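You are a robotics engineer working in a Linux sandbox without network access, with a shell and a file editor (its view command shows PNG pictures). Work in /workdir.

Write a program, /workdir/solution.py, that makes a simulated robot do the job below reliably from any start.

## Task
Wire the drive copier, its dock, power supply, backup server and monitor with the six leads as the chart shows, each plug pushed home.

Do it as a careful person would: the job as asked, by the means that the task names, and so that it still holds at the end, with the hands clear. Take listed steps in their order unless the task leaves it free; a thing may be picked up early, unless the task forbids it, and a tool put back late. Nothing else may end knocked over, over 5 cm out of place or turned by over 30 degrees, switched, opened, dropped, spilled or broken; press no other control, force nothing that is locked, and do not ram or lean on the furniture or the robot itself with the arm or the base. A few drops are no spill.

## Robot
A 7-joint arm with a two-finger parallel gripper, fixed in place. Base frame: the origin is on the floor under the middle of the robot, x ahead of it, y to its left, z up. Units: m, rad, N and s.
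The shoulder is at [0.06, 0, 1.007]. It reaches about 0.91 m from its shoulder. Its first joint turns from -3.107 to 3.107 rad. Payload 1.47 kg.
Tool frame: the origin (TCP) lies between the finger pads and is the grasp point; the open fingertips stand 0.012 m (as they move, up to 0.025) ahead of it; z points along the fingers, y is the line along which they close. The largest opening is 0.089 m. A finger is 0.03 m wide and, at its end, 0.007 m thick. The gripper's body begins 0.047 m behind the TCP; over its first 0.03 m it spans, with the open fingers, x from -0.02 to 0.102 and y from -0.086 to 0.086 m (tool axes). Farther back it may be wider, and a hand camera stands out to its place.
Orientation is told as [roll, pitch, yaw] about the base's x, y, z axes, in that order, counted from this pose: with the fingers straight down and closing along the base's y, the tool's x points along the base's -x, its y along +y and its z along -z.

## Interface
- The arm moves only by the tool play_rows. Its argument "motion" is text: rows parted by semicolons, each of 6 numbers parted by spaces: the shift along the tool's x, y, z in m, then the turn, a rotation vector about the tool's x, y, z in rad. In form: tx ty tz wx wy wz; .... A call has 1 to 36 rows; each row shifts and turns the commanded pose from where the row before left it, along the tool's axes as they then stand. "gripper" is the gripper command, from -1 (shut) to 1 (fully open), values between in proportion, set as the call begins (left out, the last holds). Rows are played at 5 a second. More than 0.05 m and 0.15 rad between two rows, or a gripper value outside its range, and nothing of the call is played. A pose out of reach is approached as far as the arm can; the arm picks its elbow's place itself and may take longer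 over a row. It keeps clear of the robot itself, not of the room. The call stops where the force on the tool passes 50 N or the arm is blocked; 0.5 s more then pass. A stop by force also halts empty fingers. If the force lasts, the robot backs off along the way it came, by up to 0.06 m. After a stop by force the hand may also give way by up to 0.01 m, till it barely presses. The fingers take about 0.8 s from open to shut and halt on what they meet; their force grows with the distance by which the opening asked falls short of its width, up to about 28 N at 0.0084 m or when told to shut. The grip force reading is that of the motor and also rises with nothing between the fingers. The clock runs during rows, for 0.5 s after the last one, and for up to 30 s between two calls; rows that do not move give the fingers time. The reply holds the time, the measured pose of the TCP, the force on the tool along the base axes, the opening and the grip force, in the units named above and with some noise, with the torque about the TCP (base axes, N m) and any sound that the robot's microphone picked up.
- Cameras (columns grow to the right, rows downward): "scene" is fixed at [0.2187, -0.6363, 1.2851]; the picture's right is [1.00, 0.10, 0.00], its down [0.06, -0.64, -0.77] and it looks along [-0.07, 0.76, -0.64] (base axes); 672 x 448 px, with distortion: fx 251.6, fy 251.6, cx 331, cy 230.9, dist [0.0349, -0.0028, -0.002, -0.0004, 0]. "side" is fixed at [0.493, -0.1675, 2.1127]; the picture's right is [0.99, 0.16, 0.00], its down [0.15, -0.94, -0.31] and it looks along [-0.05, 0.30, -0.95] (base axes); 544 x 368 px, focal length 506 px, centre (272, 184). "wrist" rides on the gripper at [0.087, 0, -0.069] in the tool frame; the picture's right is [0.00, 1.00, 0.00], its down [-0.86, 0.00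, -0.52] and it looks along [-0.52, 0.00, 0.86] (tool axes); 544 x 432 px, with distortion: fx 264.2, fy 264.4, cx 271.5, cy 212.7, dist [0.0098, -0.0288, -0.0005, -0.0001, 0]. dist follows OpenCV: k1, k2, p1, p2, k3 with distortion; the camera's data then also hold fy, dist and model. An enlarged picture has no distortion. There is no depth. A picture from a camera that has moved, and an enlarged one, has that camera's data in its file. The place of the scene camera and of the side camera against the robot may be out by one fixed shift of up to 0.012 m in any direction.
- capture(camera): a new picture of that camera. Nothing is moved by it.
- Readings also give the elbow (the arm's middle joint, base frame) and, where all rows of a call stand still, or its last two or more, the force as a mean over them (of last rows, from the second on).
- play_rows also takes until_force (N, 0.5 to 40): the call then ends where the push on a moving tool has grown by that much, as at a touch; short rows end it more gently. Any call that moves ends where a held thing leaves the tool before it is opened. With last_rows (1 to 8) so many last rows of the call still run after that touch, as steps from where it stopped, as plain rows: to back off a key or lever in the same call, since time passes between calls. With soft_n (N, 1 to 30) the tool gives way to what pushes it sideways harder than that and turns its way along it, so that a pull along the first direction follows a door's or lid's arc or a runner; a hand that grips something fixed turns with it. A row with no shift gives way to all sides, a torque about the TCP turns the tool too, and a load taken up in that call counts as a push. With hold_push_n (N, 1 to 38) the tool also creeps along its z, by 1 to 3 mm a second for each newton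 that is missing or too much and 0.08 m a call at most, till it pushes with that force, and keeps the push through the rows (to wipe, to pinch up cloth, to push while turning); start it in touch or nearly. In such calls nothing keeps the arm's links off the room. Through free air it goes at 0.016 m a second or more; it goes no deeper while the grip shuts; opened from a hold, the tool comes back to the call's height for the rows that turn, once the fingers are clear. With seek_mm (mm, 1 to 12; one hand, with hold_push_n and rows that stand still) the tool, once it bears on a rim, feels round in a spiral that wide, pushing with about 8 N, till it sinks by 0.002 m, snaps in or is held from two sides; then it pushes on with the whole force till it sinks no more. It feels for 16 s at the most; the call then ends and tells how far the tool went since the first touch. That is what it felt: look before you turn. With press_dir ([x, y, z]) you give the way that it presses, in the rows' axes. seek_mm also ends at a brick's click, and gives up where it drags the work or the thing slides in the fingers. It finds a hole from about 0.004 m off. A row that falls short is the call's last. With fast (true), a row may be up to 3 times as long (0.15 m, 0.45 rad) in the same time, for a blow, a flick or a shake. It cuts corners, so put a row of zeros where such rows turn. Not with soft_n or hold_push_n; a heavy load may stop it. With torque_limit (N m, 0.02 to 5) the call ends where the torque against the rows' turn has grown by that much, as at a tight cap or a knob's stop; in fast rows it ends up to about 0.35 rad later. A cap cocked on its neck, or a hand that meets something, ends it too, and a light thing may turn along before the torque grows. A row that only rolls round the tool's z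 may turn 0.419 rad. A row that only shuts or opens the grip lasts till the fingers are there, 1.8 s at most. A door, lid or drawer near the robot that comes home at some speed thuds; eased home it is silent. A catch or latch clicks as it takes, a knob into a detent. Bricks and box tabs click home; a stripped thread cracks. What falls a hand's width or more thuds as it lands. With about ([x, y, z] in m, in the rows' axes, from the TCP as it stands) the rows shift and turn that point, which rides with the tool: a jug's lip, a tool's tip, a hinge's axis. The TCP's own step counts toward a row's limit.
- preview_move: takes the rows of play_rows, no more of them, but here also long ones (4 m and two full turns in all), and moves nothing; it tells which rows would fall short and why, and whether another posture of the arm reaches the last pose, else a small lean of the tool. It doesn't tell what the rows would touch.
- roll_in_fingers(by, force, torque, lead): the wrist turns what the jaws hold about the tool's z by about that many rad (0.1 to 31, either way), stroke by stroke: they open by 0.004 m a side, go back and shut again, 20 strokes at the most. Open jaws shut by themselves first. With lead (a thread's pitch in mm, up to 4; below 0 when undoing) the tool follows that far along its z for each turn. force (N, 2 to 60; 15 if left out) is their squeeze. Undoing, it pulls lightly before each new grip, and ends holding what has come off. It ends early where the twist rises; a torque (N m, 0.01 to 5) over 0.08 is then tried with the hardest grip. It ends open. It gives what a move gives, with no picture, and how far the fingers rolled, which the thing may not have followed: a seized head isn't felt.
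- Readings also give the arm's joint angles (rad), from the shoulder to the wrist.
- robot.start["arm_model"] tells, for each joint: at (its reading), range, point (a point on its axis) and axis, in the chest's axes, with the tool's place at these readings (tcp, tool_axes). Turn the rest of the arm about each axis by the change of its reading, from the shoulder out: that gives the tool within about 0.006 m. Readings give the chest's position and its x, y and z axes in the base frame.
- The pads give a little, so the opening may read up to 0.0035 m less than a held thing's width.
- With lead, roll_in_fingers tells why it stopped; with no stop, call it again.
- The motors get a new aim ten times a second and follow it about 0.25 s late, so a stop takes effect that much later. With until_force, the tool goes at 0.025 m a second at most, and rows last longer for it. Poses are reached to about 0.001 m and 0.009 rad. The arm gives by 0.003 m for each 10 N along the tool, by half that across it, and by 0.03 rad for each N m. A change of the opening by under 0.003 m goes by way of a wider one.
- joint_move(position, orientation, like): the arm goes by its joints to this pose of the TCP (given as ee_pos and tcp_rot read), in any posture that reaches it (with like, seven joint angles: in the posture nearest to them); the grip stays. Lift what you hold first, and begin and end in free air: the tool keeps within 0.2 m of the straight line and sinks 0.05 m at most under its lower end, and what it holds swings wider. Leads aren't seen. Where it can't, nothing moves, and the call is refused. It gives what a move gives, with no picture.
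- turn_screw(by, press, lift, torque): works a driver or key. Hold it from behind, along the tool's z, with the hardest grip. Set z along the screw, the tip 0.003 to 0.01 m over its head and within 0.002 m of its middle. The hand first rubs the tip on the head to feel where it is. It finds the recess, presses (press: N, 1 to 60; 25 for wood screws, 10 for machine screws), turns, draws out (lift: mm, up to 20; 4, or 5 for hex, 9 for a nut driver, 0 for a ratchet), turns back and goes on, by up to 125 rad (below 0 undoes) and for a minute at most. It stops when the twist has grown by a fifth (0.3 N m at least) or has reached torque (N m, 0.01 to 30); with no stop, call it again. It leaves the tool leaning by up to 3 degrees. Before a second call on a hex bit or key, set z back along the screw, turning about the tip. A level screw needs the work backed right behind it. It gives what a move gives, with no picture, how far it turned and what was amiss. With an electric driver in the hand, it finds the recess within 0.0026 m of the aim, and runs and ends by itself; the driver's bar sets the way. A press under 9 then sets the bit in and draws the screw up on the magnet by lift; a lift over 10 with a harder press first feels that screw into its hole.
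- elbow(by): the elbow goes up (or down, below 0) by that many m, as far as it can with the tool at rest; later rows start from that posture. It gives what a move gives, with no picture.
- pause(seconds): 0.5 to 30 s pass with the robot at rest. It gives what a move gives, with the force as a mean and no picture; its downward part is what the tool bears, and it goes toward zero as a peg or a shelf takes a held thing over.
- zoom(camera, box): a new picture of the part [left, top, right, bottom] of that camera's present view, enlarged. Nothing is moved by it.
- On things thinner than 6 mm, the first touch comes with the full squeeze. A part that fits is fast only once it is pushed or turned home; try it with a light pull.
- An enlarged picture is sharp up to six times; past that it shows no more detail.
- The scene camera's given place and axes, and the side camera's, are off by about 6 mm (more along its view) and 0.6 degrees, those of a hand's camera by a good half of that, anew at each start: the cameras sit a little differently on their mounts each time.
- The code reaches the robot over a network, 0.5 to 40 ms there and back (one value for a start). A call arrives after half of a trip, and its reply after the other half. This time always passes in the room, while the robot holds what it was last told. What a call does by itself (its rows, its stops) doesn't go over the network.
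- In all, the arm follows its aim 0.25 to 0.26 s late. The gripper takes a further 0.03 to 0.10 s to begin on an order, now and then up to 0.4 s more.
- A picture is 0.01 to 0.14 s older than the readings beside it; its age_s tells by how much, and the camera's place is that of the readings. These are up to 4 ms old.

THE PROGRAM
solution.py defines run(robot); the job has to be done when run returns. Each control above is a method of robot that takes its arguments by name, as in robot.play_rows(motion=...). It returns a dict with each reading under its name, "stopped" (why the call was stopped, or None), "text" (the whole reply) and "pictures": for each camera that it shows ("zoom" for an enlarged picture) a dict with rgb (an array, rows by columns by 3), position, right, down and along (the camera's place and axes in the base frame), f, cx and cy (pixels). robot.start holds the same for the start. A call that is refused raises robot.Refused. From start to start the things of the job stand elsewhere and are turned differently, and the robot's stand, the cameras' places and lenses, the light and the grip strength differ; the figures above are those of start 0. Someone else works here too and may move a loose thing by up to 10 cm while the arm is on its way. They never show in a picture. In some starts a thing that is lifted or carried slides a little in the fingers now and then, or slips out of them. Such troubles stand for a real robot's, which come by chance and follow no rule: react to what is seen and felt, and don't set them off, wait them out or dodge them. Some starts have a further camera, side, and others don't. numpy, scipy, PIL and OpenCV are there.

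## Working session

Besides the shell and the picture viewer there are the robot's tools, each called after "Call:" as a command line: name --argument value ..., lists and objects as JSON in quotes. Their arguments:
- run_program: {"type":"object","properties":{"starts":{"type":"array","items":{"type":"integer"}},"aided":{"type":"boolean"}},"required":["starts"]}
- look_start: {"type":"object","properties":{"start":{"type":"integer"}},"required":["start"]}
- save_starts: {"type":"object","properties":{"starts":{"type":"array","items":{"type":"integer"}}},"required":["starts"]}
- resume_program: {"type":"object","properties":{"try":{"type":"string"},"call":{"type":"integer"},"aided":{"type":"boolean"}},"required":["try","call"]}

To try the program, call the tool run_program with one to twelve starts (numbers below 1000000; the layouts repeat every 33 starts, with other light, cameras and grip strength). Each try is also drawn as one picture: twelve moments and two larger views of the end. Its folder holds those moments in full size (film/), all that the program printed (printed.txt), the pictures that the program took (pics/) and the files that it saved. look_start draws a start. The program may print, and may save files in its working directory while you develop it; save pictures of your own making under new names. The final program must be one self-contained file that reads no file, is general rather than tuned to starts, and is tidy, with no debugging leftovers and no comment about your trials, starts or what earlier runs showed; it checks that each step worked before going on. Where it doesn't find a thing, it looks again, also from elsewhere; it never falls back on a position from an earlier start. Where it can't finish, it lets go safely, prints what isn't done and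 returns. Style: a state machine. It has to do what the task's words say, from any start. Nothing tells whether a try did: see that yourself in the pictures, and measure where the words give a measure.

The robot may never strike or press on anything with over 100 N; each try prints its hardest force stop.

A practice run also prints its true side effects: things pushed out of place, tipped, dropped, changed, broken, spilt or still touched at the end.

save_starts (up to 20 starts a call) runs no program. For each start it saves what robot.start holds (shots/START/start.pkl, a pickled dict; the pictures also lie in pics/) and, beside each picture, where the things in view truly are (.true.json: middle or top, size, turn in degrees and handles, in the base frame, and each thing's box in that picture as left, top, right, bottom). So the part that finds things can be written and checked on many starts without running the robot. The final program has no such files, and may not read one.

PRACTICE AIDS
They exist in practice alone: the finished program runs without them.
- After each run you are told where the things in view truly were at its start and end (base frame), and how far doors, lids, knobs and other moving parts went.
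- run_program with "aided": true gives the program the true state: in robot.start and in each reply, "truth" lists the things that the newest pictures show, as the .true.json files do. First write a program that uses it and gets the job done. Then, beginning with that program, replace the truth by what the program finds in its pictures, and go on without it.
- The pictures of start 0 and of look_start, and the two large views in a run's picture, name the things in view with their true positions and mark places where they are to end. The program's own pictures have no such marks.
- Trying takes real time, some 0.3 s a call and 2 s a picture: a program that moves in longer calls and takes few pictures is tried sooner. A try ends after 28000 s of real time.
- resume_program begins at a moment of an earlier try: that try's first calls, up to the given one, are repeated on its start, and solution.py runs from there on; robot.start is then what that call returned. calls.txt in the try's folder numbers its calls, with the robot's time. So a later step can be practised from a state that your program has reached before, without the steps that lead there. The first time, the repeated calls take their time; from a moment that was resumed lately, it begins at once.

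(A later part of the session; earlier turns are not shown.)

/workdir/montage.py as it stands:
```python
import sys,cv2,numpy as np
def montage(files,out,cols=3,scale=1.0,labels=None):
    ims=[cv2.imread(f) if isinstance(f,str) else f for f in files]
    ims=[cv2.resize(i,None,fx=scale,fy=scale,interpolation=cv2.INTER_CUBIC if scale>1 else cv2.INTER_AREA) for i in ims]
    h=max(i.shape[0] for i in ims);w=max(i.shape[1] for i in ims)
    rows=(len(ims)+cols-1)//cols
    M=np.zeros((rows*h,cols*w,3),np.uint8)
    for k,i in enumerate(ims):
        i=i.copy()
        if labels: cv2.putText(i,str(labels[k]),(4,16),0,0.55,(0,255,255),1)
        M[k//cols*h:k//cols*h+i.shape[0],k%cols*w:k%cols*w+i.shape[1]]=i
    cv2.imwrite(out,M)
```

```bash
cd /workdir && cat src/f_plan.py
```

```text
# ---------------------------------------------------------------- grasps and ways

PAD_END = np.array([0.0, 0.0, 0.0245])
CARRY_HEIGHT, CARRY_DEPTH = 0.060, -0.090
HOVER, DRAG_HEIGHT = 0.06, 0.015


@cache
def hand_points(opening):
    """Points on the hand's surface in the tool's axes: pads, fingers, links, knuckles, body, wrist, camera."""
    half = opening / 2
    parts = ((-0.015, 0.015, half + 0.007, -0.010, 0.0245), (-0.011, 0.011, half + 0.0145, -0.014, 0.014),
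             (-0.011, 0.011, half + 0.019, -0.028, -0.014), (-0.018, 0.018, 0.053 + 0.45 * opening, -0.050, -0.035),
             (-0.022, 0.032, 0.053, -0.080, -0.047), (-0.040, 0.045, 0.053, -0.160, -0.080),
             (-0.042, 0.042, 0.042, -0.300, -0.160), (0.070, 0.104, 0.016, -0.100, -0.052))
    points = []
    for back, front, side, top, end in parts:
        low, high = np.array([back, -side, top]), np.array([front, side, end])
        spacing = 0.013 if top > -0.1 else 0.03
        box = np.array(list(product(*(np.linspace(a, b, int((b - a) / spacing) + 2) for a, b in zip(low, high)))))
        points.append(box[(np.isclose(box, low) | np.isclose(box, high)).any(1)])
    return np.concatenate(points)


class Room:
    """What the hand keeps clear of: the devices and seated plugs as boxes in the row's frame, and loose plugs."""

    def __init__(self, row, seated_places, loose):
        boxes = [(-0.46, 0.025, 0, -0.30, 0.12, 0.128), (0.26, 0.05, 0, 0.47, 0.15, 0.28), (-0.7, 0.13, 0, 0.7, 0.4, 0.4)]
        for place, width, _, _ in DEVICES.values():
            boxes += [(place - width / 2, 0, 0, place + width / 2, BOX_DEPTH, BOX_HEIGHT),
                      (place - 0.012, -0.022, 0, place + 0.012, 0, 0.005)]
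        boxes += [(place - 0.009, -0.045, 0.028, place + 0.009, 0, 0.040) for place in seated_places]
        self.row, self.low, self.high, self.loose = row, np.array(boxes)[:, :3], np.array(boxes)[:, 3:], loose

    def clearance(self, position, axes, opening):
        """The hand's distance from the nearest thing, up to 0.03."""
        points = position + hand_points(round(opening, 3)) @ axes.T
        local = self.row.to_row(points)
        near = ((self.low < local.max(0) + 0.03) & (self.high > local.min(0) - 0.03)).all(1)
        gaps = [np.maximum(self.low[near] - local[:, None], local[:, None] - self.high[near]).reshape(-1, 3)]
        gaps += [np.abs((points - plug.middle) @ plug.axes) - [HALF_BODY + 0.003, plug.width / 2 - 0.001, plug.height / 2]
                 for plug in self.loose if np.linalg.norm(plug.middle - position) < 0.1]
        return np.sqrt(np.min(np.sum(np.maximum(np.concatenate(gaps), 0) ** 2, -1), initial=0.03 ** 2))

    def aloft(self, point):
        """The place over a point at which a plug is carried."""
        place, depth, _ = self.row.to_row(point)
        return self.row.from_row(np.array([place, min(depth, CARRY_DEPTH), CARRY_HEIGHT]))


def between_pads(plug, position, axes, along=0.0):
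    """A plug in the tool's axes, as pads that close on it at a place along it will leave it: centred and square."""
    ahead = axes.T @ plug.axes[:, 0] * [1, 0, 1]
    ahead /= np.linalg.norm(ahead)
    left = np.array([0.0, np.sign(axes[:, 1] @ plug.axes[:, 1]), 0.0])
    hold = axes.T @ (plug.middle + along * plug.axes[:, 0] - position) * [1, 0, 1]
    return plug.at(hold - along * ahead, np.array([ahead, left, np.cross(ahead, left)]).T)


def pose_holding(held, middle, axes):
    """The tool's pose that puts the held plug at a pose."""
    tool = axes @ held.axes.T
    return middle - tool @ held.middle, tool


Style = namedtuple("Style", "cost direct tilt skew roll flipped along play")


def pad_lead(tilt):
    """How far the middle of the pads' hold on a lying plug is ahead of the middle of their ends."""
    return 0.003 / np.tan(tilt) - 0.003 * np.tan(tilt) - 0.015 * np.cos(tilt) if tilt > deg(25) else -0.015 * tilt


def plug_styles():
    """The ways to hold a plug, the plainest first. A direct one leaves its nose free for a socket."""
    styles = []
    for tilt, skew, roll, flipped, play in product((45, 38, 30, 53, 60, 15, 0, -15), (0, 12, -12, 24, -24, 40, -40),
                                                   (0, 8, -8), (False, True), (0.010, 0.006)):
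        if roll and (abs(skew) == 12 or tilt in (38, 53)):
            continue
        cost = 0.02 * abs(tilt - 45) + 0.045 * abs(skew) + 0.2 * abs(roll) + 0.3 * flipped + 100 * (0.010 - play)
        holds = [(False, along, 2.0 + 60 * abs(along)) for along in ((0.0,) if skew else (0.0, -0.007, 0.007))]
        if tilt > 25 and abs(skew) < 30 and not roll and not flipped:
            foremost = 0.011 - 0.015 * np.cos(deg(tilt)) + pad_lead(deg(tilt))
            holds += [(True, foremost, 0.0), (True, foremost - 0.003, 0.4)]
        styles += [Style(cost + extra, direct, *deg([tilt, skew, roll]), flipped, along, play) for direct, along, extra in holds]
    return sorted(styles)


PLUG_STYLES = plug_styles()
CABLE_STYLES = sorted(Style(0.01 * abs(tilt - 15), False, deg(tilt), 0, 0, flipped, 0, 0.011)
                      for tilt in (15, 0, 30, 45, -15) for flipped in (False, True))


class Grasp:
    """A way to take a lying plug, or a stretch of cable, by its sides."""

    def __init__(self, plug, style, bench_height):
        self.plug, self.style, self.cost = plug, style, style.cost
        self.opening = plug.width * np.cos(style.skew) + 2 * HALF_BODY * abs(np.sin(style.skew)) + style.play
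        yaw = plug.yaw + style.skew + np.pi * style.flipped
        self.axes = hand_axes(yaw, style.tilt, style.roll)
        self.position = plug.middle + style.along * plug.axes[:, 0] - pad_lead(style.tilt) * heading(yaw) - self.axes @ PAD_END
        points = hand_points(round(self.opening, 3))
        floor = max(bench_height + 0.0015, plug.middle[2] - plug.height / 2 + 0.0005)
        rise = floor - self.position[2] - (points @ self.axes[2]).min()
        self.position += rise / np.cos(style.roll) * (level_axes(yaw) @ [0, -np.sin(style.roll), np.cos(style.roll)])
        self.headroom = self.position[2] + (points[points[:, 2] < -0.03] @ self.axes[2]).min() - bench_height
        self.held = between_pads(plug, self.position, self.axes, style.along)

    def clutter(self, sheets, bench_height):
        """How surely a cable lies where the pads come down and close, from 0 to 1."""
        sides = np.arange(self.plug.width / 2 + 0.0015, self.opening / 2 + 0.008, 0.0015)
        local = np.array(list(product(np.linspace(-0.016, 0.016, 17), np.r_[sides, -sides], (0.0245, 0.019, 0.012))))
        points = self.position + local @ self.axes.T
        aside = np.abs((points - self.plug.middle) @ self.plug.axes[:, 1]) - self.plug.width / 2
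        own = cover(sheets, points, [self.plug.colour]) * (aside > 0.005)
        others = cover(sheets, points, other_leads(self.plug.colour)) * (aside > 0.001)
        weights = np.interp(points[:, 2] - bench_height, (0.005, 0.008, 0.016, 0.030), (1, 0.35, 0.2, 0))
        return np.sort(np.maximum(own, others) * weights)[-10:].mean()


def grasps(plug, styles, room, sheets, failed, limit):
    """Yields the grasps for which the hand has room, the best first, up to a cost."""
    bench_height, waiting = room.row.foot[2], []
    rolls = room.row.to_row(plug.middle)[1] > -0.08
    for index, style in enumerate(takewhile(lambda style: style.cost <= limit, styles)):
        while waiting and waiting[0][0] <= style.cost:
            yield heappop(waiting)[2]
        if style.roll and not rolls:
            continue
        grasp = Grasp(plug, style, bench_height)
        clearance = room.clearance(grasp.position, grasp.axes, grasp.opening)
        if clearance > 0.0025 and grasp.headroom > 0.018:
            grasp.cost += 150 * max(0.008 - clearance, 0) + 5 * grasp.clutter(sheets, bench_height)
            grasp.cost += sum(2 * np.exp(-np.linalg.norm(grasp.position - position) / 0.008) for position in failed)
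            heappush(waiting, (grasp.cost, index, grasp))
    yield from (grasp for cost, _, grasp in sorted(waiting) if cost <= limit)


def way_aloft(room, held, position, axes, middle, goal_axes):
    """The tool's poses that lift a held plug and bring it over a goal."""
    lifted = position + room.aloft(position + axes @ held.middle) - (position + axes @ held.middle)
    return [(position + 0.015 * UP, axes), (lifted, axes), pose_holding(held, room.aloft(middle), goal_axes)]


def posture_for(chain, grasp, poses):
    """A posture over a grasp from which the arm can take it and go through the poses, or None."""
    for joints in chain.postures(grasp.position + HOVER * UP, grasp.axes):
        if chain.follow(joints, [(grasp.position, grasp.axes)] + poses) is not None:
            return joints
    return None


def plan_insertion(chain, room, grasp, socket):
    """The posture over a grasp and the plug's axes at the socket, if this grasp can push the plug home."""
    middle = socket - HALF_BODY * room.row.inward
    toward_arm = np.sign(wrap(yaw_of(socket - chain.shoulder) - room.row.yaw))
    for skew in deg([0, 3, 6]):
        axes = level_axes(room.row.yaw + toward_arm * skew) @ turn([0, -deg(2 + skew / deg(2)), 0])
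        home = pose_holding(grasp.held, middle, axes)
        if chain.spare_reach(*home) > (0.012 if skew < deg(5) else 0.003) and room.clearance(*home, grasp.opening) > 0.001:
            joints = posture_for(chain, grasp, way_aloft(room, grasp.held, grasp.position, grasp.axes, middle, axes) + [home])
            return None if joints is None else (joints, axes)
    return None


def crowding(plug, middles, axes, room, sheets):
    """How hard it would be to take a plug that lay at each of these places."""
    patch = np.array(list(product(np.arange(-0.028, 0.029, 0.002), np.arange(-0.022, 0.023, 0.002), [0])))
    weights = np.where(np.abs(patch[:, 0]) < 0.017, 1.0, 0.3 * (np.abs(patch[:, 1]) < 0.009))
    points = middles[:, None] + patch @ axes.T
    clutter = np.maximum(cover(sheets, points, other_leads(plug.colour)), 0.15 * cover(sheets, points, [plug.colour])) @ weights
    depths = room.row.to_row(middles)[:, 1]
    return (np.minimum(clutter / 10, 3 + clutter / 100) + 100 * np.maximum(depths + 0.10, 0) + 100 * np.maximum(-0.235 - depths, 0)
            + sum(6 * ramp(np.linalg.norm(middles - other.middle, axis=1), 0.06, 0.035) for other in room.loose))


def resting_places(chain, room, sheets, plug, socket):
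    """Poses at which a plug could be laid down to be taken anew, the best first."""
    middles = room.row.from_row(np.array(list(product(np.arange(-0.5, 0.35, 0.015), np.arange(-0.235, -0.10, 0.015),
                                                      [plug.height / 2]))))
    middles = middles[np.linalg.norm(middles - (plug.middle + socket) / 2, axis=1) < np.linalg.norm(plug.middle - socket) / 2 + 0.15]
    ways = 8 * np.linalg.norm(middles - plug.middle, axis=1) + 5 * np.linalg.norm(middles - socket, axis=1)
    places = []
    for swing in deg([0, 30, 60, 90, -30, -60]):
        axes = level_axes(room.row.yaw + swing)
        costs = crowding(plug, middles, axes, room, sheets) + ways + 0.3 * abs(swing)
        places += [(cost, plug.at(middle, axes)) for cost, middle in zip(costs, middles)]
    roomy = (place for _, place in sorted(places, key=lambda place: place[0])
             if min(chain.spare_reach(place.middle, hand_axes(place.yaw + swing, deg(53))) for swing in (0, 0.4)) > 0.03)
    return list(islice(roomy, 150))


def plan_regrasp(chain, room, grasp, places, socket):
    """The posture over a grasp and a resting place from which the plug can go to its socket, or None."""
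    styles = [style for style in PLUG_STYLES if style.direct and style.skew == 0 and style.cost < 0.35]
    refused = []
    for place in places:
        down = pose_holding(grasp.held, place.middle, place.axes)
        if chain.spare_reach(*down) < 0.01 or any(
                place.yaw == other.yaw and np.linalg.norm(place.middle - other.middle) < 0.06 for other in refused):
            continue
        way = way_aloft(room, grasp.held, grasp.position, grasp.axes, place.middle, place.axes) + [down]
        joints = posture_for(chain, grasp, way) if room.clearance(*down, grasp.opening) > 0.008 else None
        if joints is not None and any(plan_insertion(chain, room, Grasp(place, style, room.row.foot[2]), socket) for style in styles):
            return joints, place
        refused.append(place)
        if len(refused) > 5:
            break
    return None


Plan = namedtuple("Plan", "grasp joints socket_axes place pull", defaults=[None] * 3)


def plan_grasp(chain, room, sheets, plug, socket, failed, limit):
    """How to take a plug to its socket or else to a resting place, or None."""
    places, hopeless = None, set()
    for grasp in grasps(plug, PLUG_STYLES, room, sheets, failed, limit):
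        kind = grasp.style[1:6]
        if kind in hopeless or chain.spare_reach(grasp.position, grasp.axes) < 0.005:
            continue
        hopeless.add(kind)
        if grasp.style.direct:
            found = plan_insertion(chain, room, grasp, socket)
            if found is not None:
                return Plan(grasp, found[0], socket_axes=found[1])
        elif posture_for(chain, grasp, []) is not None:
            places = resting_places(chain, room, sheets, plug, socket) if places is None else places
            found = plan_regrasp(chain, room, grasp, places, socket)
            if found is not None:
                return Plan(grasp, found[0], place=found[1])
    return None


def trailing(point, handle, pulls):
    """Where a point of a lead comes to as the cable is pulled along the bench from a handle."""
    length = np.linalg.norm(point - handle)
    towed = np.tile(point, (len(pulls), 1))
    for part in np.linspace(0.1, 1, 10):
        slack = towed - handle - part * pulls
        towed = handle + part * pulls + slack * np.minimum(length / np.linalg.norm(slack, axis=1), 1)[:, None]
    return towed + np.exp(-length / 0.05) * (point + pulls - towed)


def plan_pull(chain, room, sheets, plug, socket, failed):
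    """How to draw a plug that can't be taken into the open by its cable, or None."""
    cable = max((sheet.trace(plug) for sheet in sheets), key=len)
    pulls = np.array([length * heading(yaw) for length in (0.05, 0.08, 0.11) for yaw in np.arange(16) * np.pi / 8])
    options = []
    for index in range(4, len(cable) - 2):
        stretch = plug.at(cable[index], level_axes(yaw_of(cable[index - 2] - cable[index + 2])))
        stretch.width = stretch.height = CABLE
        if room.row.to_row(stretch.middle)[1] < BENCH_EDGE + 0.012:
            continue
        ends = trailing(plug.middle, stretch.middle, pulls)
        costs = (crowding(plug, ends, plug.axes, room, sheets) + 5 * np.linalg.norm(ends - socket, axis=1) + 0.06 * index
                 + 3 * ramp(np.linalg.norm(ends - plug.middle, axis=1), 0.04, 0.015) + 1.0 * ramp(pulls @ stretch.axes[:, 0], 0, 0.05)
                 + 100 * np.maximum(BENCH_EDGE + 0.03 - room.row.to_row(stretch.middle + pulls)[:, 1], 0))
        options += [(grasp.cost + costs[best], grasp, pulls[best])
                    for grasp in grasps(stretch, CABLE_STYLES, room, sheets, failed, 6) for best in np.argsort(costs)[:4]]
    for _, grasp, pull in sorted(options, key=lambda option: option[0]):
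        end = grasp.position + pull, grasp.axes
        if min(chain.spare_reach(grasp.position, grasp.axes), chain.spare_reach(*end)) > 0.005 and all(
                room.clearance(grasp.position + part * pull + lift * UP, grasp.axes, grasp.opening) > 0.0025
                for part, lift in ((0.25, DRAG_HEIGHT), (0.5, DRAG_HEIGHT), (0.75, DRAG_HEIGHT), (1, 0))):
            joints = posture_for(chain, grasp, [end])
            if joints is not None:
                return Plan(grasp, joints, pull=pull)
    return None
```

```bash
cd /workdir && cat src/g_job.py src/x_job.py src/x_dev.py
```

```text
# ---------------------------------------------------------------- the job

LYING = np.array([0.004, 0.004, 0.002, 0.06, 0.10, 0.15])
SLIDING = np.array([0.004, 0.0007, 0.004, 0.01, 0.12, 0.015])
MOST_TRIES = 9


class Job:
    """The state machine. Each state is a method that gives the next state, or None at the end."""

    def __init__(self, robot):
        self.hand = Hand(robot)
        self.devices, self.row, self.room = None, None, None
        self.seated, self.tries, self.failed = set(), Counter(), {colour: [] for colour in CHART}
        self.searches = 0
        self.sheets, self.loose = [], {}
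        self.plug, self.port, self.plan, self.held, self.taken, self.pushes = None, None, None, None, None, 0

    def socket(self, port):
        return self.devices[port[0]].socket(port[1])

    def free_ports(self, colour):
        return [port for port in CHART[colour] if port not in self.seated]

    def holds_plug(self):
        return abs(self.hand.width - self.plug.width) < 0.0014

    def plug_in_hand(self, held):
        return held.at(self.hand.position + self.hand.axes @ held.middle, self.hand.axes @ held.axes)

    def measure_in_hand(self, held):
        """The held plug in the tool's axes, as the hand's camera sees it."""
        hand, plug = self.hand, self.plug_in_hand(held)
        plug.refine([hand.look(plug.surroundings(0.024))], SLIDING)
        return between_pads(plug, hand.position, hand.axes)

    def let_go(self):
        hand = self.hand
        hand.open(max(hand.width, self.plug.width) + 0.008)
        hand.move(hand.position + 0.07 * UP, step=0.015, still=0)

    def find_row(self):
        self.searches += 1
        copier = find_copier(self.hand)
        self.devices = None if copier is None else map_fronts(self.hand, copier)
        if self.devices is None:
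            return self.find_row if self.searches < 3 else self.report
        self.row = self.devices["copier"]
        return self.survey

    def survey(self):
        """Looks over the whole bench for the loose plugs."""
        hand, row, self.sheets = self.hand, self.row, []
        self.room = Room(row, [row.to_row(self.socket(port))[0] for port in self.seated])
        for place in sorted((-0.27, 0.24), key=lambda place: abs(place - row.to_row(hand.position)[0])):
            if hand.perch(row.from_row(np.array([place, -0.15, 0])), 0.38, [row.yaw], deg([15, 25, 0, 35, 45])):
                for side in (-1, 1):
                    box = np.array(list(product((place, place + side * 0.28), (-0.31, 0.02), [0])))
                    self.sheets.append(Sheet(hand.look(row.from_row(box)), row))
        self.loose = {colour: distinct([plug for sheet in self.sheets for plug in sheet.plugs(colour)])[:len(self.free_ports(colour))]
                      for colour in CHART if self.free_ports(colour)}
        return self.choose if self.loose else self.report

    def pairings(self, colour):
        """The lead's loose plugs with their sockets, such that its loop won't cross itself."""
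        plugs, ports = self.loose[colour], self.free_ports(colour)
        if len(plugs) == 2:
            left = plugs[0].axes[:, 1] + plugs[1].axes[:, 1]
            return list(zip(sorted(plugs, key=lambda plug: -plug.middle @ left), ports))
        return [(plug, min(ports, key=lambda port: np.linalg.norm(self.socket(port) - plug.middle))) for plug in plugs]

    def urgency(self, plug, port):
        """Lower for a plug that lies free, that later cables would hem in, or whose lead is begun."""
        others = [colour for colour in CHART if colour != plug.colour]
        top = plug.middle + np.arange(-0.012, 0.024, 0.002)[:, None] * plug.axes[:, 0]
        options = grasps(plug, self.room, self.sheets)
        hindrance = options[0].clutter(self.sheets, self.row.foot[2]) if options else 2.0
        lane = [self.row.to_row(other.middle) - self.row.to_row(self.socket(port))
                for plugs in self.loose.values() for other in plugs if other is not plug]
        return (4 * hindrance + 2 * np.sort(cover(self.sheets, top, others))[-2]
                + 3 * sum(abs(across) < 0.06 and depth > -0.11 for across, depth, _ in lane)
                + 0.5 * sum(abs(across) < 0.05 for across, _, _ in lane)
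                + 15 * np.clip(-self.row.to_row(plug.middle)[1], 0.06, 0.13)
                - 1.5 * (len(self.free_ports(plug.colour)) == 1) + 0.7 * len(self.failed[plug.colour]))

    def choose(self):
        pairs = [pair for colour in self.loose for pair in self.pairings(colour) if self.tries[pair[1]] < MOST_TRIES]
        if not pairs:
            return self.report
        laid_down = [pair for pair in pairs if self.plan is not None and self.plan.place is not None
                     and pair[0].colour == self.plug.colour and np.linalg.norm(pair[0].middle - self.plan.place.middle) < 0.03]
        self.plug, self.port = (laid_down[0][0], self.port) if laid_down else min(pairs, key=lambda pair: self.urgency(*pair))
        self.plan = None
        self.tries[self.port] += 1
        return self.inspect

    def inspect(self):
        """Measures the chosen plug from above and from aslant, and plans how to take it."""
        hand, plug, views = self.hand, self.plug, []
        yaws = [plug.yaw, self.row.yaw, yaw_of(plug.middle - hand.chain.shoulder)]
        for distance, tilts in ((0.21, deg([12, 22, 0])), (0.26, deg([45, 53, 36]))):
            if hand.perch(plug.middle, distance, yaws, tilts, lambda *pose: self.room.clearance(*pose, hand.width) > 0.02):
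                views.append(hand.look(plug.surroundings(0.04)))
        sheets = [Sheet(view, self.row) for view in views]
        found = [other for other in distinct([other for sheet in sheets for other in sheet.plugs(plug.colour)])
                 if np.linalg.norm(other.middle - plug.middle) < 0.02]
        if not found:
            return self.survey
        self.plug = found[0]
        self.plug.refine(views, LYING)
        self.plan = make_plan(hand.chain, self.room, sheets[:1] + self.sheets, self.plug, self.socket(self.port),
                              self.failed[plug.colour])
        if self.plan is None:
            self.failed[plug.colour].append(plug.middle)
            return self.survey
        return self.grasp

    def grasp(self):
        hand, grasp = self.hand, self.plan.grasp
        hand.open(grasp.opening)
        if not hand.swing(grasp.position + HOVER * UP, grasp.axes, [self.plan.joints]):
            return self.give_up_grasp
        hand.move(grasp.position + 0.025 * UP, grasp.axes, step=0.015, still=2)
        hand.move(grasp.position, grasp.axes, step=0.003, until_force=3)
        if hand.position[2] - grasp.position[2] > 0.005:
            return self.give_up_grasp
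        if hand.reply["stopped"]:
            hand.move(hand.position + 0.001 * UP)
        hand.play([STILL] * 5, gripper=-1)
        if not self.holds_plug() and (self.plan.place is None or hand.width < 0.008):
            return self.give_up_grasp
        self.held = between_pads(self.plug, hand.position, hand.axes)
        self.taken = self.measure_in_hand(self.held) if self.plan.place is None else None
        return self.carry

    def give_up_grasp(self):
        self.failed[self.plug.colour].append(self.plan.grasp.position)
        self.plan = None
        self.let_go()
        return self.survey

    def goes(self, poses):
        """Carries the plug through the poses; stops where the lead tugs or the plug is lost."""
        for position, axes in poses:
            if not self.hand.move(position, axes, step=0.02, until_force=8) or self.hand.width < 0.006:
                return False
        return True

    def carry(self):
        hand, place = self.hand, self.plan.place
        middle, axes = (self.socket(self.port), self.plan.socket_axes) if place is None else (place.middle, place.axes)
        if not self.goes(way_aloft(self.room, self.held, hand.position, hand.axes, middle, axes)):
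            return self.put_back
        self.pushes = 0
        return self.align if place is None else self.lay_down

    def lay_down(self):
        hand, place = self.hand, self.plan.place
        self.goes([pose_holding(self.held, place.middle + 0.015 * UP, place.axes)])
        hand.move(*pose_holding(self.held, place.middle + 0.0005 * UP, place.axes), step=0.003, until_force=3)
        self.let_go()
        return self.survey

    def put_back(self):
        """Sets a plug that can't go on down where it is, away from the devices."""
        hand = self.hand
        if hand.width > 0.006:
            plug = self.plug_in_hand(self.held)
            over = self.room.aloft(plug.middle) - 0.02 * self.row.inward
            hand.move(hand.position + (over - plug.middle) * [1, 1, 0], step=0.01, until_force=8)
            hand.move(hand.position + (self.row.foot[2] + plug.height / 2 - plug.middle[2]) * UP, step=0.004, until_force=3)
        return self.give_up_grasp

    def pose_before_socket(self, gap):
        axes = self.plan.socket_axes
        return pose_holding(self.held, self.socket(self.port) - gap * self.row.inward - (HALF_BODY + self.plug.tip) * axes[:, 0], axes)

    def align(self):
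        """Brings the plug before its socket and makes up for any slide in the fingers."""
        if not self.goes([self.pose_before_socket(0.022)]):
            return self.put_back
        self.hand.settle()
        seen = self.measure_in_hand(self.taken)
        slide, swing = seen.middle - self.taken.middle, seen.axes @ self.taken.axes.T
        if np.linalg.norm(slide) > 0.002 or np.linalg.norm(turn_vector(swing)) > deg(7):
            self.held, self.taken = self.held.at(self.held.middle + slide, swing @ self.held.axes), seen
        return self.push

    def push(self):
        hand = self.hand
        self.pushes += 1
        if not self.goes([self.pose_before_socket(0.003)]):
            return self.put_back
        reply = hand.play([STILL] * 3, hold_push_n=14, seek_mm=5, press_dir=(hand.axes.T @ self.row.inward).tolist())
        if "snap" in reply["text"]:
            return self.release
        hand.move(hand.position - 0.02 * self.row.inward, step=0.004)
        return self.align if self.pushes < 2 and self.holds_plug() else self.put_back

    def release(self):
        hand = self.hand
        self.seated.add(self.port)
        self.failed[self.plug.colour] = []
        hand.open(self.plug.width + 0.008)
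        hand.move(hand.position + 0.06 * UP - 0.04 * self.row.inward, step=0.015, still=0)
        return self.survey

    def report(self):
        for colour, ports in CHART.items():
            for device, label in ports:
                if (device, label) not in self.seated:
                    print(f"Not done: the {colour} lead is not in the {device}'s {label} socket.")
        return None


def run(robot):
    state = Job(robot).find_row
    while state is not None:
        state = state()
def _f(a,k=1e3,d=1): return '('+' '.join('%.*f'%(d,v*k) for v in np.ravel(a))+')'
def _pl(job,p):
    return '%s %s yaw %.0f pitch %.0f roll %.0f fit %.2f'%(p.colour,_f(job.row.to_row(p.middle)),np.degrees(wrap(p.yaw-job.row.yaw)),np.degrees(np.arcsin(p.axes[2,0])),np.degrees(np.arcsin(p.axes[2,1])),p.fit)
_mih=Job.measure_in_hand
def _m(self,held):
    r=_mih(self,held); h=self.held
    out('  = inhand vs held: d',_f(h.axes.T@(r.middle-h.middle)),'pitch %.1f'%-np.degrees(turn_vector(h.axes.T@r.axes)[1]),'fit %.2f'%r.fit); return r
Job.measure_in_hand=_m
def _truth(job,robot):
    T=getattr(robot,'truth',None)
    if not T: return ''
    T=[t for t in T if t['name']==job.plug.colour+' plug']
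    if not T: return ''
    t=min(T,key=lambda t:np.linalg.norm(np.array(t['centre'])-job.plug.middle))
    return ' TRUE %s tilt %s'%(_f(job.row.to_row(np.array(t['centre']))),t.get('tilt'))
def run(robot):
    robot=Spy(robot); job=Job(robot); state=job.find_row; marks=[]; t0=_tm.time(); story=''
    try:
        while state is not None:
            name=state.__name__; out('STATE',name,'#%d'%robot.n,'pic',len(_LOG),'real %.0f'%(_tm.time()-t0)); marks.append((name,len(_LOG),robot.n))
            state=state(); nxt=state and state.__name__
            if name=='survey': out('  = loose',' | '.join('%s%s%.0f/%.2f'%(p.colour[0],_f(job.row.to_row(p.middle)[:2],1e3,0),np.degrees(wrap(p.yaw-job.row.yaw)),p.fit) for ps in job.loose.values() for p in ps))
            if name=='choose' and nxt=='inspect': out('  = chose',_pl(job,job.plug),job.port); story+=' '+job.plug.colour[0]
            if name=='inspect':
                if nxt=='grasp':
                    g=job.plan.grasp; out('  = plug',_pl(job,job.plug),_truth(job,robot)); out('  = plan tilt %.0f roll %.0f flip %d open %.3f cost %.1f'%(np.degrees(g.tilt),np.degrees(np.arcsin(g.axes[2,1])),g.axes[:,1]@g.plug.axes[:,1]>0,g.opening,g.cost),'direct' if job.plan.place is None else 'via '+_pl(job,job.plan.place))
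                else: story+='?'; out('  = no plug or no plan',_pl(job,job.plug))
            if name=='push' or name=='align':
                p=job.plug_in_hand(job.held); out('  = nose',_f(job.row.to_row(p.middle+HALF_BODY*p.axes[:,0])-job.row.to_row(job.socket(job.port))))
            story+={'lay_down':'L','release':'+','give_up_grasp':'x','put_back':'B','push':'p','pull_cable':'C'}.get(name,'')
    except Exception:
        out(_tb.format_exc()); story+=' CRASH'
    out('STORY',len(job.seated),story); print(len(job.seated),story)
    for l in _LOG: l[2]['rgb']=cv2.imencode('.jpg',l[2]['rgb'],[1,95])[1]
    save(foot=job.row and job.row.foot,yaw=job.row and job.row.yaw,mount=job.hand.mount,marks=marks)


import pickle as _pk, time as _tm, traceback as _tb
np.set_printoptions(suppress=True,linewidth=220,precision=4)
_LOG=[]
def out(*a):
    with open('dev.txt','a') as f: print(*a,file=f)
class Spy:
    def __init__(s,r): s.r=r; s.start=r.start; s.Refused=r.Refused; s.n=0; s.truth=None; s.last=r.start
    def __getattr__(s,name):
        f=getattr(s.r,name)
        def g(**k):
            import sys
            fr=sys._getframe(1); names=[]
            while fr and len(names)<4 and fr.f_code.co_name not in('run','run0'):
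                if fr.f_code.co_name not in('play','<listcomp>','<genexpr>'): names.append(fr.f_code.co_name)
                fr=fr.f_back
            try: r=f(**k)
            except s.Refused as e:
                out('   REFUSED',name,'<'.join(names),str(e)[:300]); raise
            s.n+=1
            if 'truth' in r: s.truth=r['truth']
            if name not in('zoom','capture','preview_move'): s.last=r
            extra=[l[:170] for l in r['text'].split('\n') if l.split(':')[0] not in ('time','ee_pos','tcp_rot','force','ft_torque','width','grip_force','joint angles','elbow','chest position','chest axes','mean force') and 'joints allow' not in l and 'changed by as much' not in l and name not in('zoom','capture')]
            if name in('zoom','capture'):
                _LOG.append((s.n,names,dict(list(r['pictures'].values())[0]),s.last['ee_pos'],s.last['tcp_rot'],s.last['width']))
                out('   #%d'%s.n,name,'<'.join(names),'pic',len(_LOG)-1)
            elif name!='pause':
                out('   #%d'%s.n,name,'<'.join(names),'t',r['time'],'p',r['ee_pos'],'F',r['force'],'w',r['width'],'q',np.round(r['joint angles'],1),'STOP' if r['stopped'] else '',extra or '')
            return r
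        return g
def save(**k): _pk.dump(dict(log=_LOG,**k),open('log.pkl','wb'))
```

```bash
cd /workdir && ls runs | tail -8 && cat s.py p.py t_plan.py t_seat.py && ls runs/018_start38 runs/018_start38/film
```

```text
013_start44
013_start45
014_start0
015_start0
016_start0
017_start1
018_start1
018_start38
import sys,re,glob
# s.py RUN first last [v]: log of the picks first..last (0-based); v adds the calls
run=glob.glob('runs/'+sys.argv[1])[0]; a,b=int(sys.argv[2]),int(sys.argv[3]); v=sys.argv[4] if len(sys.argv)>4 else ''
k=-1; buf=[]; state=''
for l in open(run+'/dev.txt'):
    l=l.rstrip()
    if l.startswith('STATE'):
        state=l.split()[1]
        if state=='survey': k+=1
        if a<=k<=b and (v and state in v or v=='v'): print(l)
        continue
    if not a<=k<=b: continue
    if l.startswith('  = '): print(k,l[4:230])
    elif v and (state in v or v=='v') or 'STOP' in l or 'REFUSED' in l or not l.startswith('   #'):
        print(re.sub(r' q \[.*?\]','',l)[:260] if 'q' not in v else l[:300])
import sys,glob,pickle
exec(open('final.py').read())
from montage import montage
def loadlog(run):
    D=pickle.load(open(glob.glob('runs/'+run)[0]+'/log.pkl','rb'))
    for l in D['log']: l[2]['rgb']=cv2.imdecode(l[2]['rgb'],1)
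    D['row']=Device('copier',D['foot'],D['yaw']); D['views']=[View(l[2],D['mount']) for l in D['log']]
    D['surveys']=[[D['views'][i] for i in range(m[1],n[1])] for m,n in zip(D['marks'],D['marks'][1:]) if m[0]=='survey']
    return D
def ortho(c,V,pitch=0.001,u=(-0.6,0.5)):
    P=grid(c.foot+0.006*UP,np.arange(*u,pitch)[:,None]*c.right,-np.arange(-0.03,0.32,pitch)[:,None]*c.inward)
    M=np.zeros(P.shape,np.uint8); best=np.full(P.shape[:2],9.0)
    for v in V:
        im,ok=v.sample(P); d=np.linalg.norm(v.project(P)/v.size-0.5,axis=-1); ok&=d<best; M[ok]=im[ok]; best[ok]=d[ok]
    return M[...,::-1].copy()
if __name__=='__main__':
    # p.py RUN s 1,2,3 (surveys) | p.py RUN p 10,11 (pictures)
    ims=[];names=[]
    for run,kind,idx in zip(*[iter(sys.argv[1:])]*3):
        D=loadlog(run)
        for i in eval('['+idx+']'):
            ims.append(ortho(D['row'],D['surveys'][i],0.00125) if kind=='s' else D['views'][i].rgb[...,::-1]); names.append(run+' '+str(i))
    montage(ims,'v/a.png',2 if kind=='s' else 4,1 if kind=='s' else 0.8,names)
from t_map import *
import time
exec(open('src/f_plan.py').read())
for run in RUNS[int(sys.argv[1])::2]:
    c,V,D=load(run); S=[Sheet(V[i],c) for i in (1,2,4,5)]
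    st=pickle.load(open('shots/%d/start.pkl'%(int(run.split('start')[1])%33),'rb')); chain=Chain(st)
    room=Room(c,[]); txt=''; t0=time.time(); worst=0
    for col in CHART:
        P=sorted(distinct([p for sh in S for p in sh.plugs(col)])[:2],key=lambda p:c.to_row(p.middle)[1])
        for p,(d,l) in zip(P,CHART[col]):
            sock=Device(d,c.foot+DEVICES[d][0]*c.right,c.yaw).socket(l); t1=time.time()
            pl=make_plan(chain,room,S,p,sock,[]); worst=max(worst,time.time()-t1)
            if pl is None: txt+=' %s:NONE(n=%.3f,%d)'%(col[0],c.to_row(p.middle)[1],len(grasps(p,room,S)))
            else:
                g=pl.grasp; roll=np.degrees(np.arcsin(g.axes[2,1]))
                txt+=' %s:%s%d%s%s/%.1f'%(col[0],'D' if pl.place is None else 'R',round(np.degrees(g.tilt)),'r%d'%round(abs(roll)) if abs(roll)>1 else '','f' if g.axes[:,1]@p.axes[:,1]>0 else '',g.cost)
    print(run[9:],'%.0f/%.0fs'%(time.time()-t0,worst),txt)
from p import *
for run,k in (('018_start38',-1),('018_start38',5),('018_start1',-1),('018_start1',10)):
    D=loadlog(run); c=D['row']; txt=''
    for col,ports in CHART.items():
        for d,l in ports:
            s=Device(d,c.foot+DEVICES[d][0]*c.right,c.yaw).socket(l); home=s-HALF_BODY*c.inward
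            p=Plug(col,home,level_axes(c.yaw))
            V=[v for v in D['surveys'][k] if v.shows(v.project(p.surroundings(0.016))).all()]
            if not V: txt+=' %s:unseen'%col[0]; continue
            V=[min(V,key=lambda v:np.linalg.norm(v.origin-home))]
            p.refine(V,np.array([0.003,0.001,0.0005,0.03,0.03,0.05]))
            txt+=' %s:%.2f/%.1f'%(col[0],p.fit,(p.middle-home)@c.inward*1e3)
    print(run,k,txt)
runs/018_start38:
calls.txt
dev.txt
film
film.png
log.pkl
pics
printed.txt
solution.py

runs/018_start38/film:
00_0s.png
01_26s.png
02_62s.png
03_93s.png
04_145s.png
05_202s.png
06_286s.png
07_359s.png
08_493s.png
09_612s.png
10_799s.png
11_869s.png
```

View /workdir/runs/018_start38/film.png

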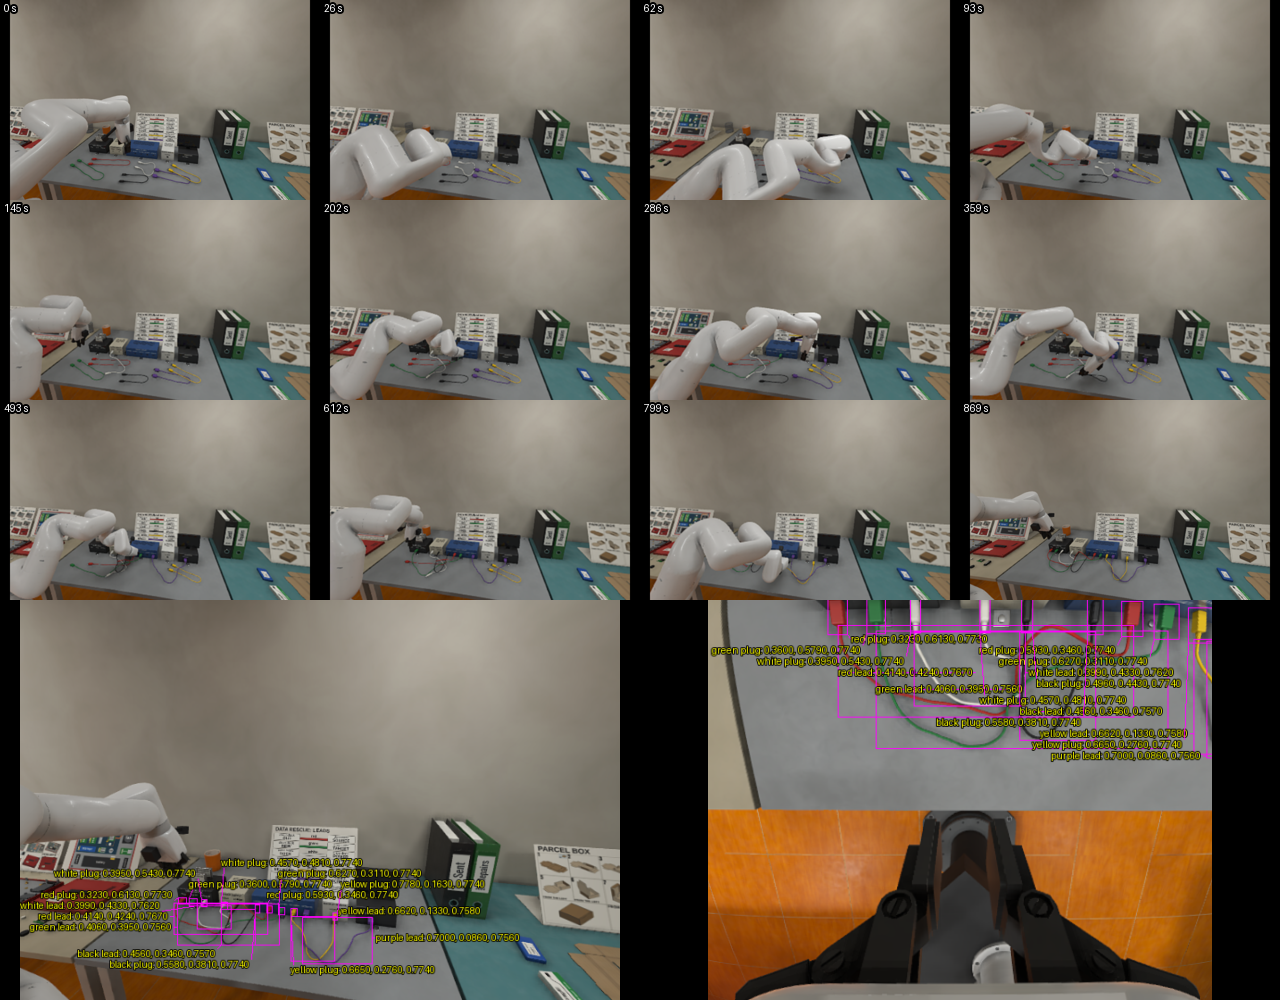

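```bash
cd /workdir && python3 p.py 018_start38 s 0,4,8,-1 018_start1 s 0,4,10,-1 && python3 s.py 018_start38 0 1 v | cut -c1-200
```

```text
STATE survey #52 pic 11 real 52
   #53 joint_move joint_move<swing<perch<survey t 67.7 p [0.6526, -0.0031, 1.0472] F [1.0, -0.6, -1.6] w 0.089
   #55 zoom look<survey pic 11
   #56 zoom look<survey pic 12
   #57 joint_move joint_move<swing<perch<survey t 71.5 p [0.2935, 0.3573, 1.0476] F [0.2, 0.5, -0.2] w 0.089
   #59 zoom look<survey pic 13
   #60 zoom look<survey pic 14
0 loose r(-360 -79)97/1.00 | r(-354 -130)97/0.98 | g(-462 -111)74/0.92 | g(-476 -161)74/0.90 | w(6 -60)81/0.83 | w(-2 -111)81/0.82 | b(-59 -237)97/0.89 | b(-66 -186)98/0.83 | y(243 -101)67/0.99 | y(26
STATE choose #60 pic 15 real 62
0 chose white (6.3 -59.7 6.0) yaw 81 pitch -0 roll 0 fit 0.83 ('supply', 'DOCK')
STATE inspect #60 pic 15 real 65
   #61 joint_move joint_move<swing<perch<inspect t 81.5 p [0.6357, 0.2247, 0.9198] F [0.2, -0.3, -0.2] w 0.089
   #62 joint_move joint_move<swing<perch<inspect t 82.5 p [0.6355, 0.2246, 0.8785] F [-1.0, 0.2, 0.9] w 0.089
   #64 zoom look<inspect pic 15
   #65 play_rows move<swing<perch<inspect t 84.5 p [0.6343, 0.2229, 0.9199] F [0.8, 0.2, -0.4] w 0.089
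   #66 joint_move joint_move<swing<perch<inspect t 87.0 p [0.4941, 0.1681, 0.9198] F [-0.4, 0.8, 0.9] w 0.089
   #67 joint_move joint_move<swing<perch<inspect t 88.1 p [0.4943, 0.1687, 0.8697] F [0.9, -0.4, 0.6] w 0.089
   #69 zoom look<inspect pic 16
0 plug white (6.3 -59.6 6.2) yaw 80 pitch -0 roll -4 fit 0.93  TRUE (7.0 -60.5 5.8) tilt 90
0 plan tilt 53 roll 0 flip 0 open 0.022 cost 1.2 direct
STATE grasp #69 pic 17 real 75
   #70 play_rows open<grasp t 91.6 p [0.4943, 0.1686, 0.8699] F [-0.8, -0.5, -0.1] w 0.0224
   #71 play_rows move<swing<grasp t 92.6 p [0.4946, 0.1672, 0.9208] F [0.8, 0.1, 0.6] w 0.0224
   #72 joint_move joint_move<swing<grasp t 95.3 p [0.6111, 0.2602, 0.9204] F [0.0, 0.1, 0.4] w 0.0224
   #73 joint_move joint_move<swing<grasp t 96.2 p [0.6107, 0.2601, 0.8293] F [-0.5, -0.4, 0.2] w 0.0224
   #74 play_rows move<grasp t 97.7 p [0.6129, 0.2608, 0.7932] F [0.9, -0.2, 0.6] w 0.0224
   #75 play_rows move<grasp t 100.3 p [0.6105, 0.2586, 0.7702] F [0.5, -0.1, 0.7] w 0.0224
   #76 play_rows grasp t 102.2 p [0.6105, 0.2586, 0.7702] F [-0.4, 0.3, -0.6] w 0.0116
   #77 zoom look<measure_in_hand<_m<grasp pic 17
0 inhand vs held: d (0.5 0.0 -3.5) pitch 6.9 fit 0.93
STATE carry #77 pic 18 real 84
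   #78 play_rows move<goes<carry t 103.6 p [0.6099, 0.2588, 0.7862] F [0.0, -0.3, -0.4] w 0.0116
   #79 play_rows move<goes<carry t 106.2 p [0.5904, 0.2383, 0.8238] F [0.0, 0.0, -0.8] w 0.0116
   #80 play_rows move<goes<carry t 117.6 p [0.3907, 0.4146, 0.8232] F [0.0, -0.5, -0.1] w 0.0116
STATE align #80 pic 18 real 103
   #81 play_rows move<goes<align t 120.4 p [0.4212, 0.4464, 0.7955] F [0.5, -0.2, -0.2] w 0.0116
   #83 zoom look<measure_in_hand<_m<align pic 18
0 inhand vs held: d (1.0 0.0 -4.0) pitch 9.3 fit 0.76
0 nose (-0.5 -32.0 -1.0)
STATE push #83 pic 19 real 109
   #84 play_rows move<goes<push t 123.0 p [0.4357, 0.459, 0.7962] F [0.1, 0.8, -0.2] w 0.0116
   #85 play_rows push t 126.8 p [0.4452, 0.4691, 0.7988] F [-0.3, -0.9, 0.6] w 0.0116 STOP ['the tool went since the first touch: [0.0055, 0.0057, 0.0019]', 'heard: snap', 'stopped in row 3: it sank a
0 nose (0.1 -0.2 0.3)
STATE release #85 pic 19 real 115
   #86 play_rows open<release t 128.4 p [0.4452, 0.4691, 0.7988] F [0.2, -0.4, 0.1] w 0.0202
   #87 play_rows move<release t 130.1 p [0.417, 0.4402, 0.8575] F [0.6, 0.0, 0.2] w 0.0202
STATE survey #87 pic 19 real 117
   #88 play_rows move<swing<perch<survey t 131.1 p [0.4167, 0.4402, 0.9221] F [0.6, 0.3, 0.4] w 0.0202
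   #89 joint_move joint_move<swing<perch<survey t 133.7 p [0.292, 0.357, 1.0481] F [1.0, 0.0, -1.4] w 0.0202
   #91 zoom look<survey pic 19
   #92 zoom look<survey pic 20
   #93 joint_move joint_move<swing<perch<survey t 137.6 p [0.6522, -0.0025, 1.048] F [-0.1, 0.5, 0.2] w 0.0202
   #95 zoom look<survey pic 21
   #96 zoom look<survey pic 22
1 loose r(-354 -131)97/0.98 | r(-360 -79)97/0.97 | g(-476 -161)74/0.93 | g(-461 -111)74/0.93 | w(-182 -195)116/0.90 | b(-59 -237)98/0.91 | b(-66 -186)98/0.83 | y(243 -101)67/1.00 | y(265 -53)65/0.94 |
STATE choose #96 pic 23 real 128
1 chose green (-461.4 -111.1 6.0) yaw 74 pitch -0 roll -0 fit 0.93 ('copier', 'TARGET')
STATE inspect #96 pic 23 real 130
   #97 joint_move joint_move<swing<perch<inspect t 145.2 p [0.2616, 0.516, 0.9207] F [0.9, -0.6, 0.4] w 0.0202
   #98 joint_move joint_move<swing<perch<inspect t 146.8 p [0.2626, 0.5149, 0.8799] F [0.2, -0.6, 0.5] w 0.0202
   #100 zoom look<inspect pic 23
   #101 joint_move joint_move<swing<perch<inspect t 150.0 p [0.3052, 0.4362, 0.8695] F [1.1, -0.7, -1.0] w 0.0202
   #103 zoom look<inspect pic 24
1 plug green (-461.8 -111.5 6.4) yaw 74 pitch -2 roll -0 fit 0.93  TRUE (-461.1 -112.5 4.8) tilt 90
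1 plan tilt 45 roll 0 flip 0 open 0.027 cost 0.3 direct
STATE grasp #103 pic 25 real 139
   #104 play_rows open<grasp t 152.9 p [0.305, 0.4365, 0.8695] F [0.2, 0.2, 0.1] w 0.0266
   #105 joint_move joint_move<swing<grasp t 154.1 p [0.2413, 0.5531, 0.8304] F [1.2, 0.0, -0.1] w 0.0266
   #106 play_rows move<grasp t 155.7 p [0.2408, 0.5526, 0.7965] F [0.3, -1.2, -0.1] w 0.0266
   #107 play_rows move<grasp t 158.2 p [0.2409, 0.5548, 0.7685] F [0.3, -0.4, 0.1] w 0.0266
   #108 play_rows grasp t 160.1 p [0.2408, 0.5548, 0.7686] F [-0.2, 0.3, 0.9] w 0.017
   #109 zoom look<measure_in_hand<_m<grasp pic 25
1 inhand vs held: d (0.6 0.0 -2.7) pitch 4.9 fit 0.99
STATE carry #109 pic 26 real 145
   #110 play_rows move<goes<carry t 161.5 p [0.2404, 0.5538, 0.7817] F [0.3, 0.4, 0.3] w 0.017
   #111 play_rows move<goes<carry t 163.9 p [0.2408, 0.5554, 0.8232] F [-0.1, 0.6, -0.2] w 0.017
   #112 play_rows move<goes<carry t 182.6 p [0.566, 0.246, 0.8201] F [-0.7, -0.3, 0.0] w 0.017
STATE align #112 pic 26 real 180
   #113 play_rows move<goes<align t 185.3 p [0.5944, 0.2777, 0.7942] F [-0.6, 0.2, 0.7] w 0.017
   #115 zoom look<measure_in_hand<_m<align pic 26
1 inhand vs held: d (1.0 0.0 -2.3) pitch 5.5 fit 0.95
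1 nose (-1.2 -30.9 -0.1)
STATE push #115 pic 27 real 186
   #116 play_rows move<goes<push t 187.9 p [0.6095, 0.2903, 0.7948] F [-0.6, -0.4, -0.6] w 0.017
   #117 play_rows push t 202.4 p [0.6155, 0.3003, 0.7964] F [-0.6, -0.1, 0.1] w 0.0173 STOP ['the tool went since the first touch: [0.0028, 0.007, 0.0019]', 'heard: snap', 'stopped in row 3: it sank a
1 nose (-0.2 -1.3 0.1)
STATE release #117 pic 27 real 207
   #118 play_rows open<release t 203.5 p [0.6155, 0.3003, 0.7964] F [0.0, -0.1, 1.0] w 0.025
   #119 play_rows move<release t 205.1 p [0.5878, 0.2711, 0.8566] F [0.1, 0.5, -0.4] w 0.025
```

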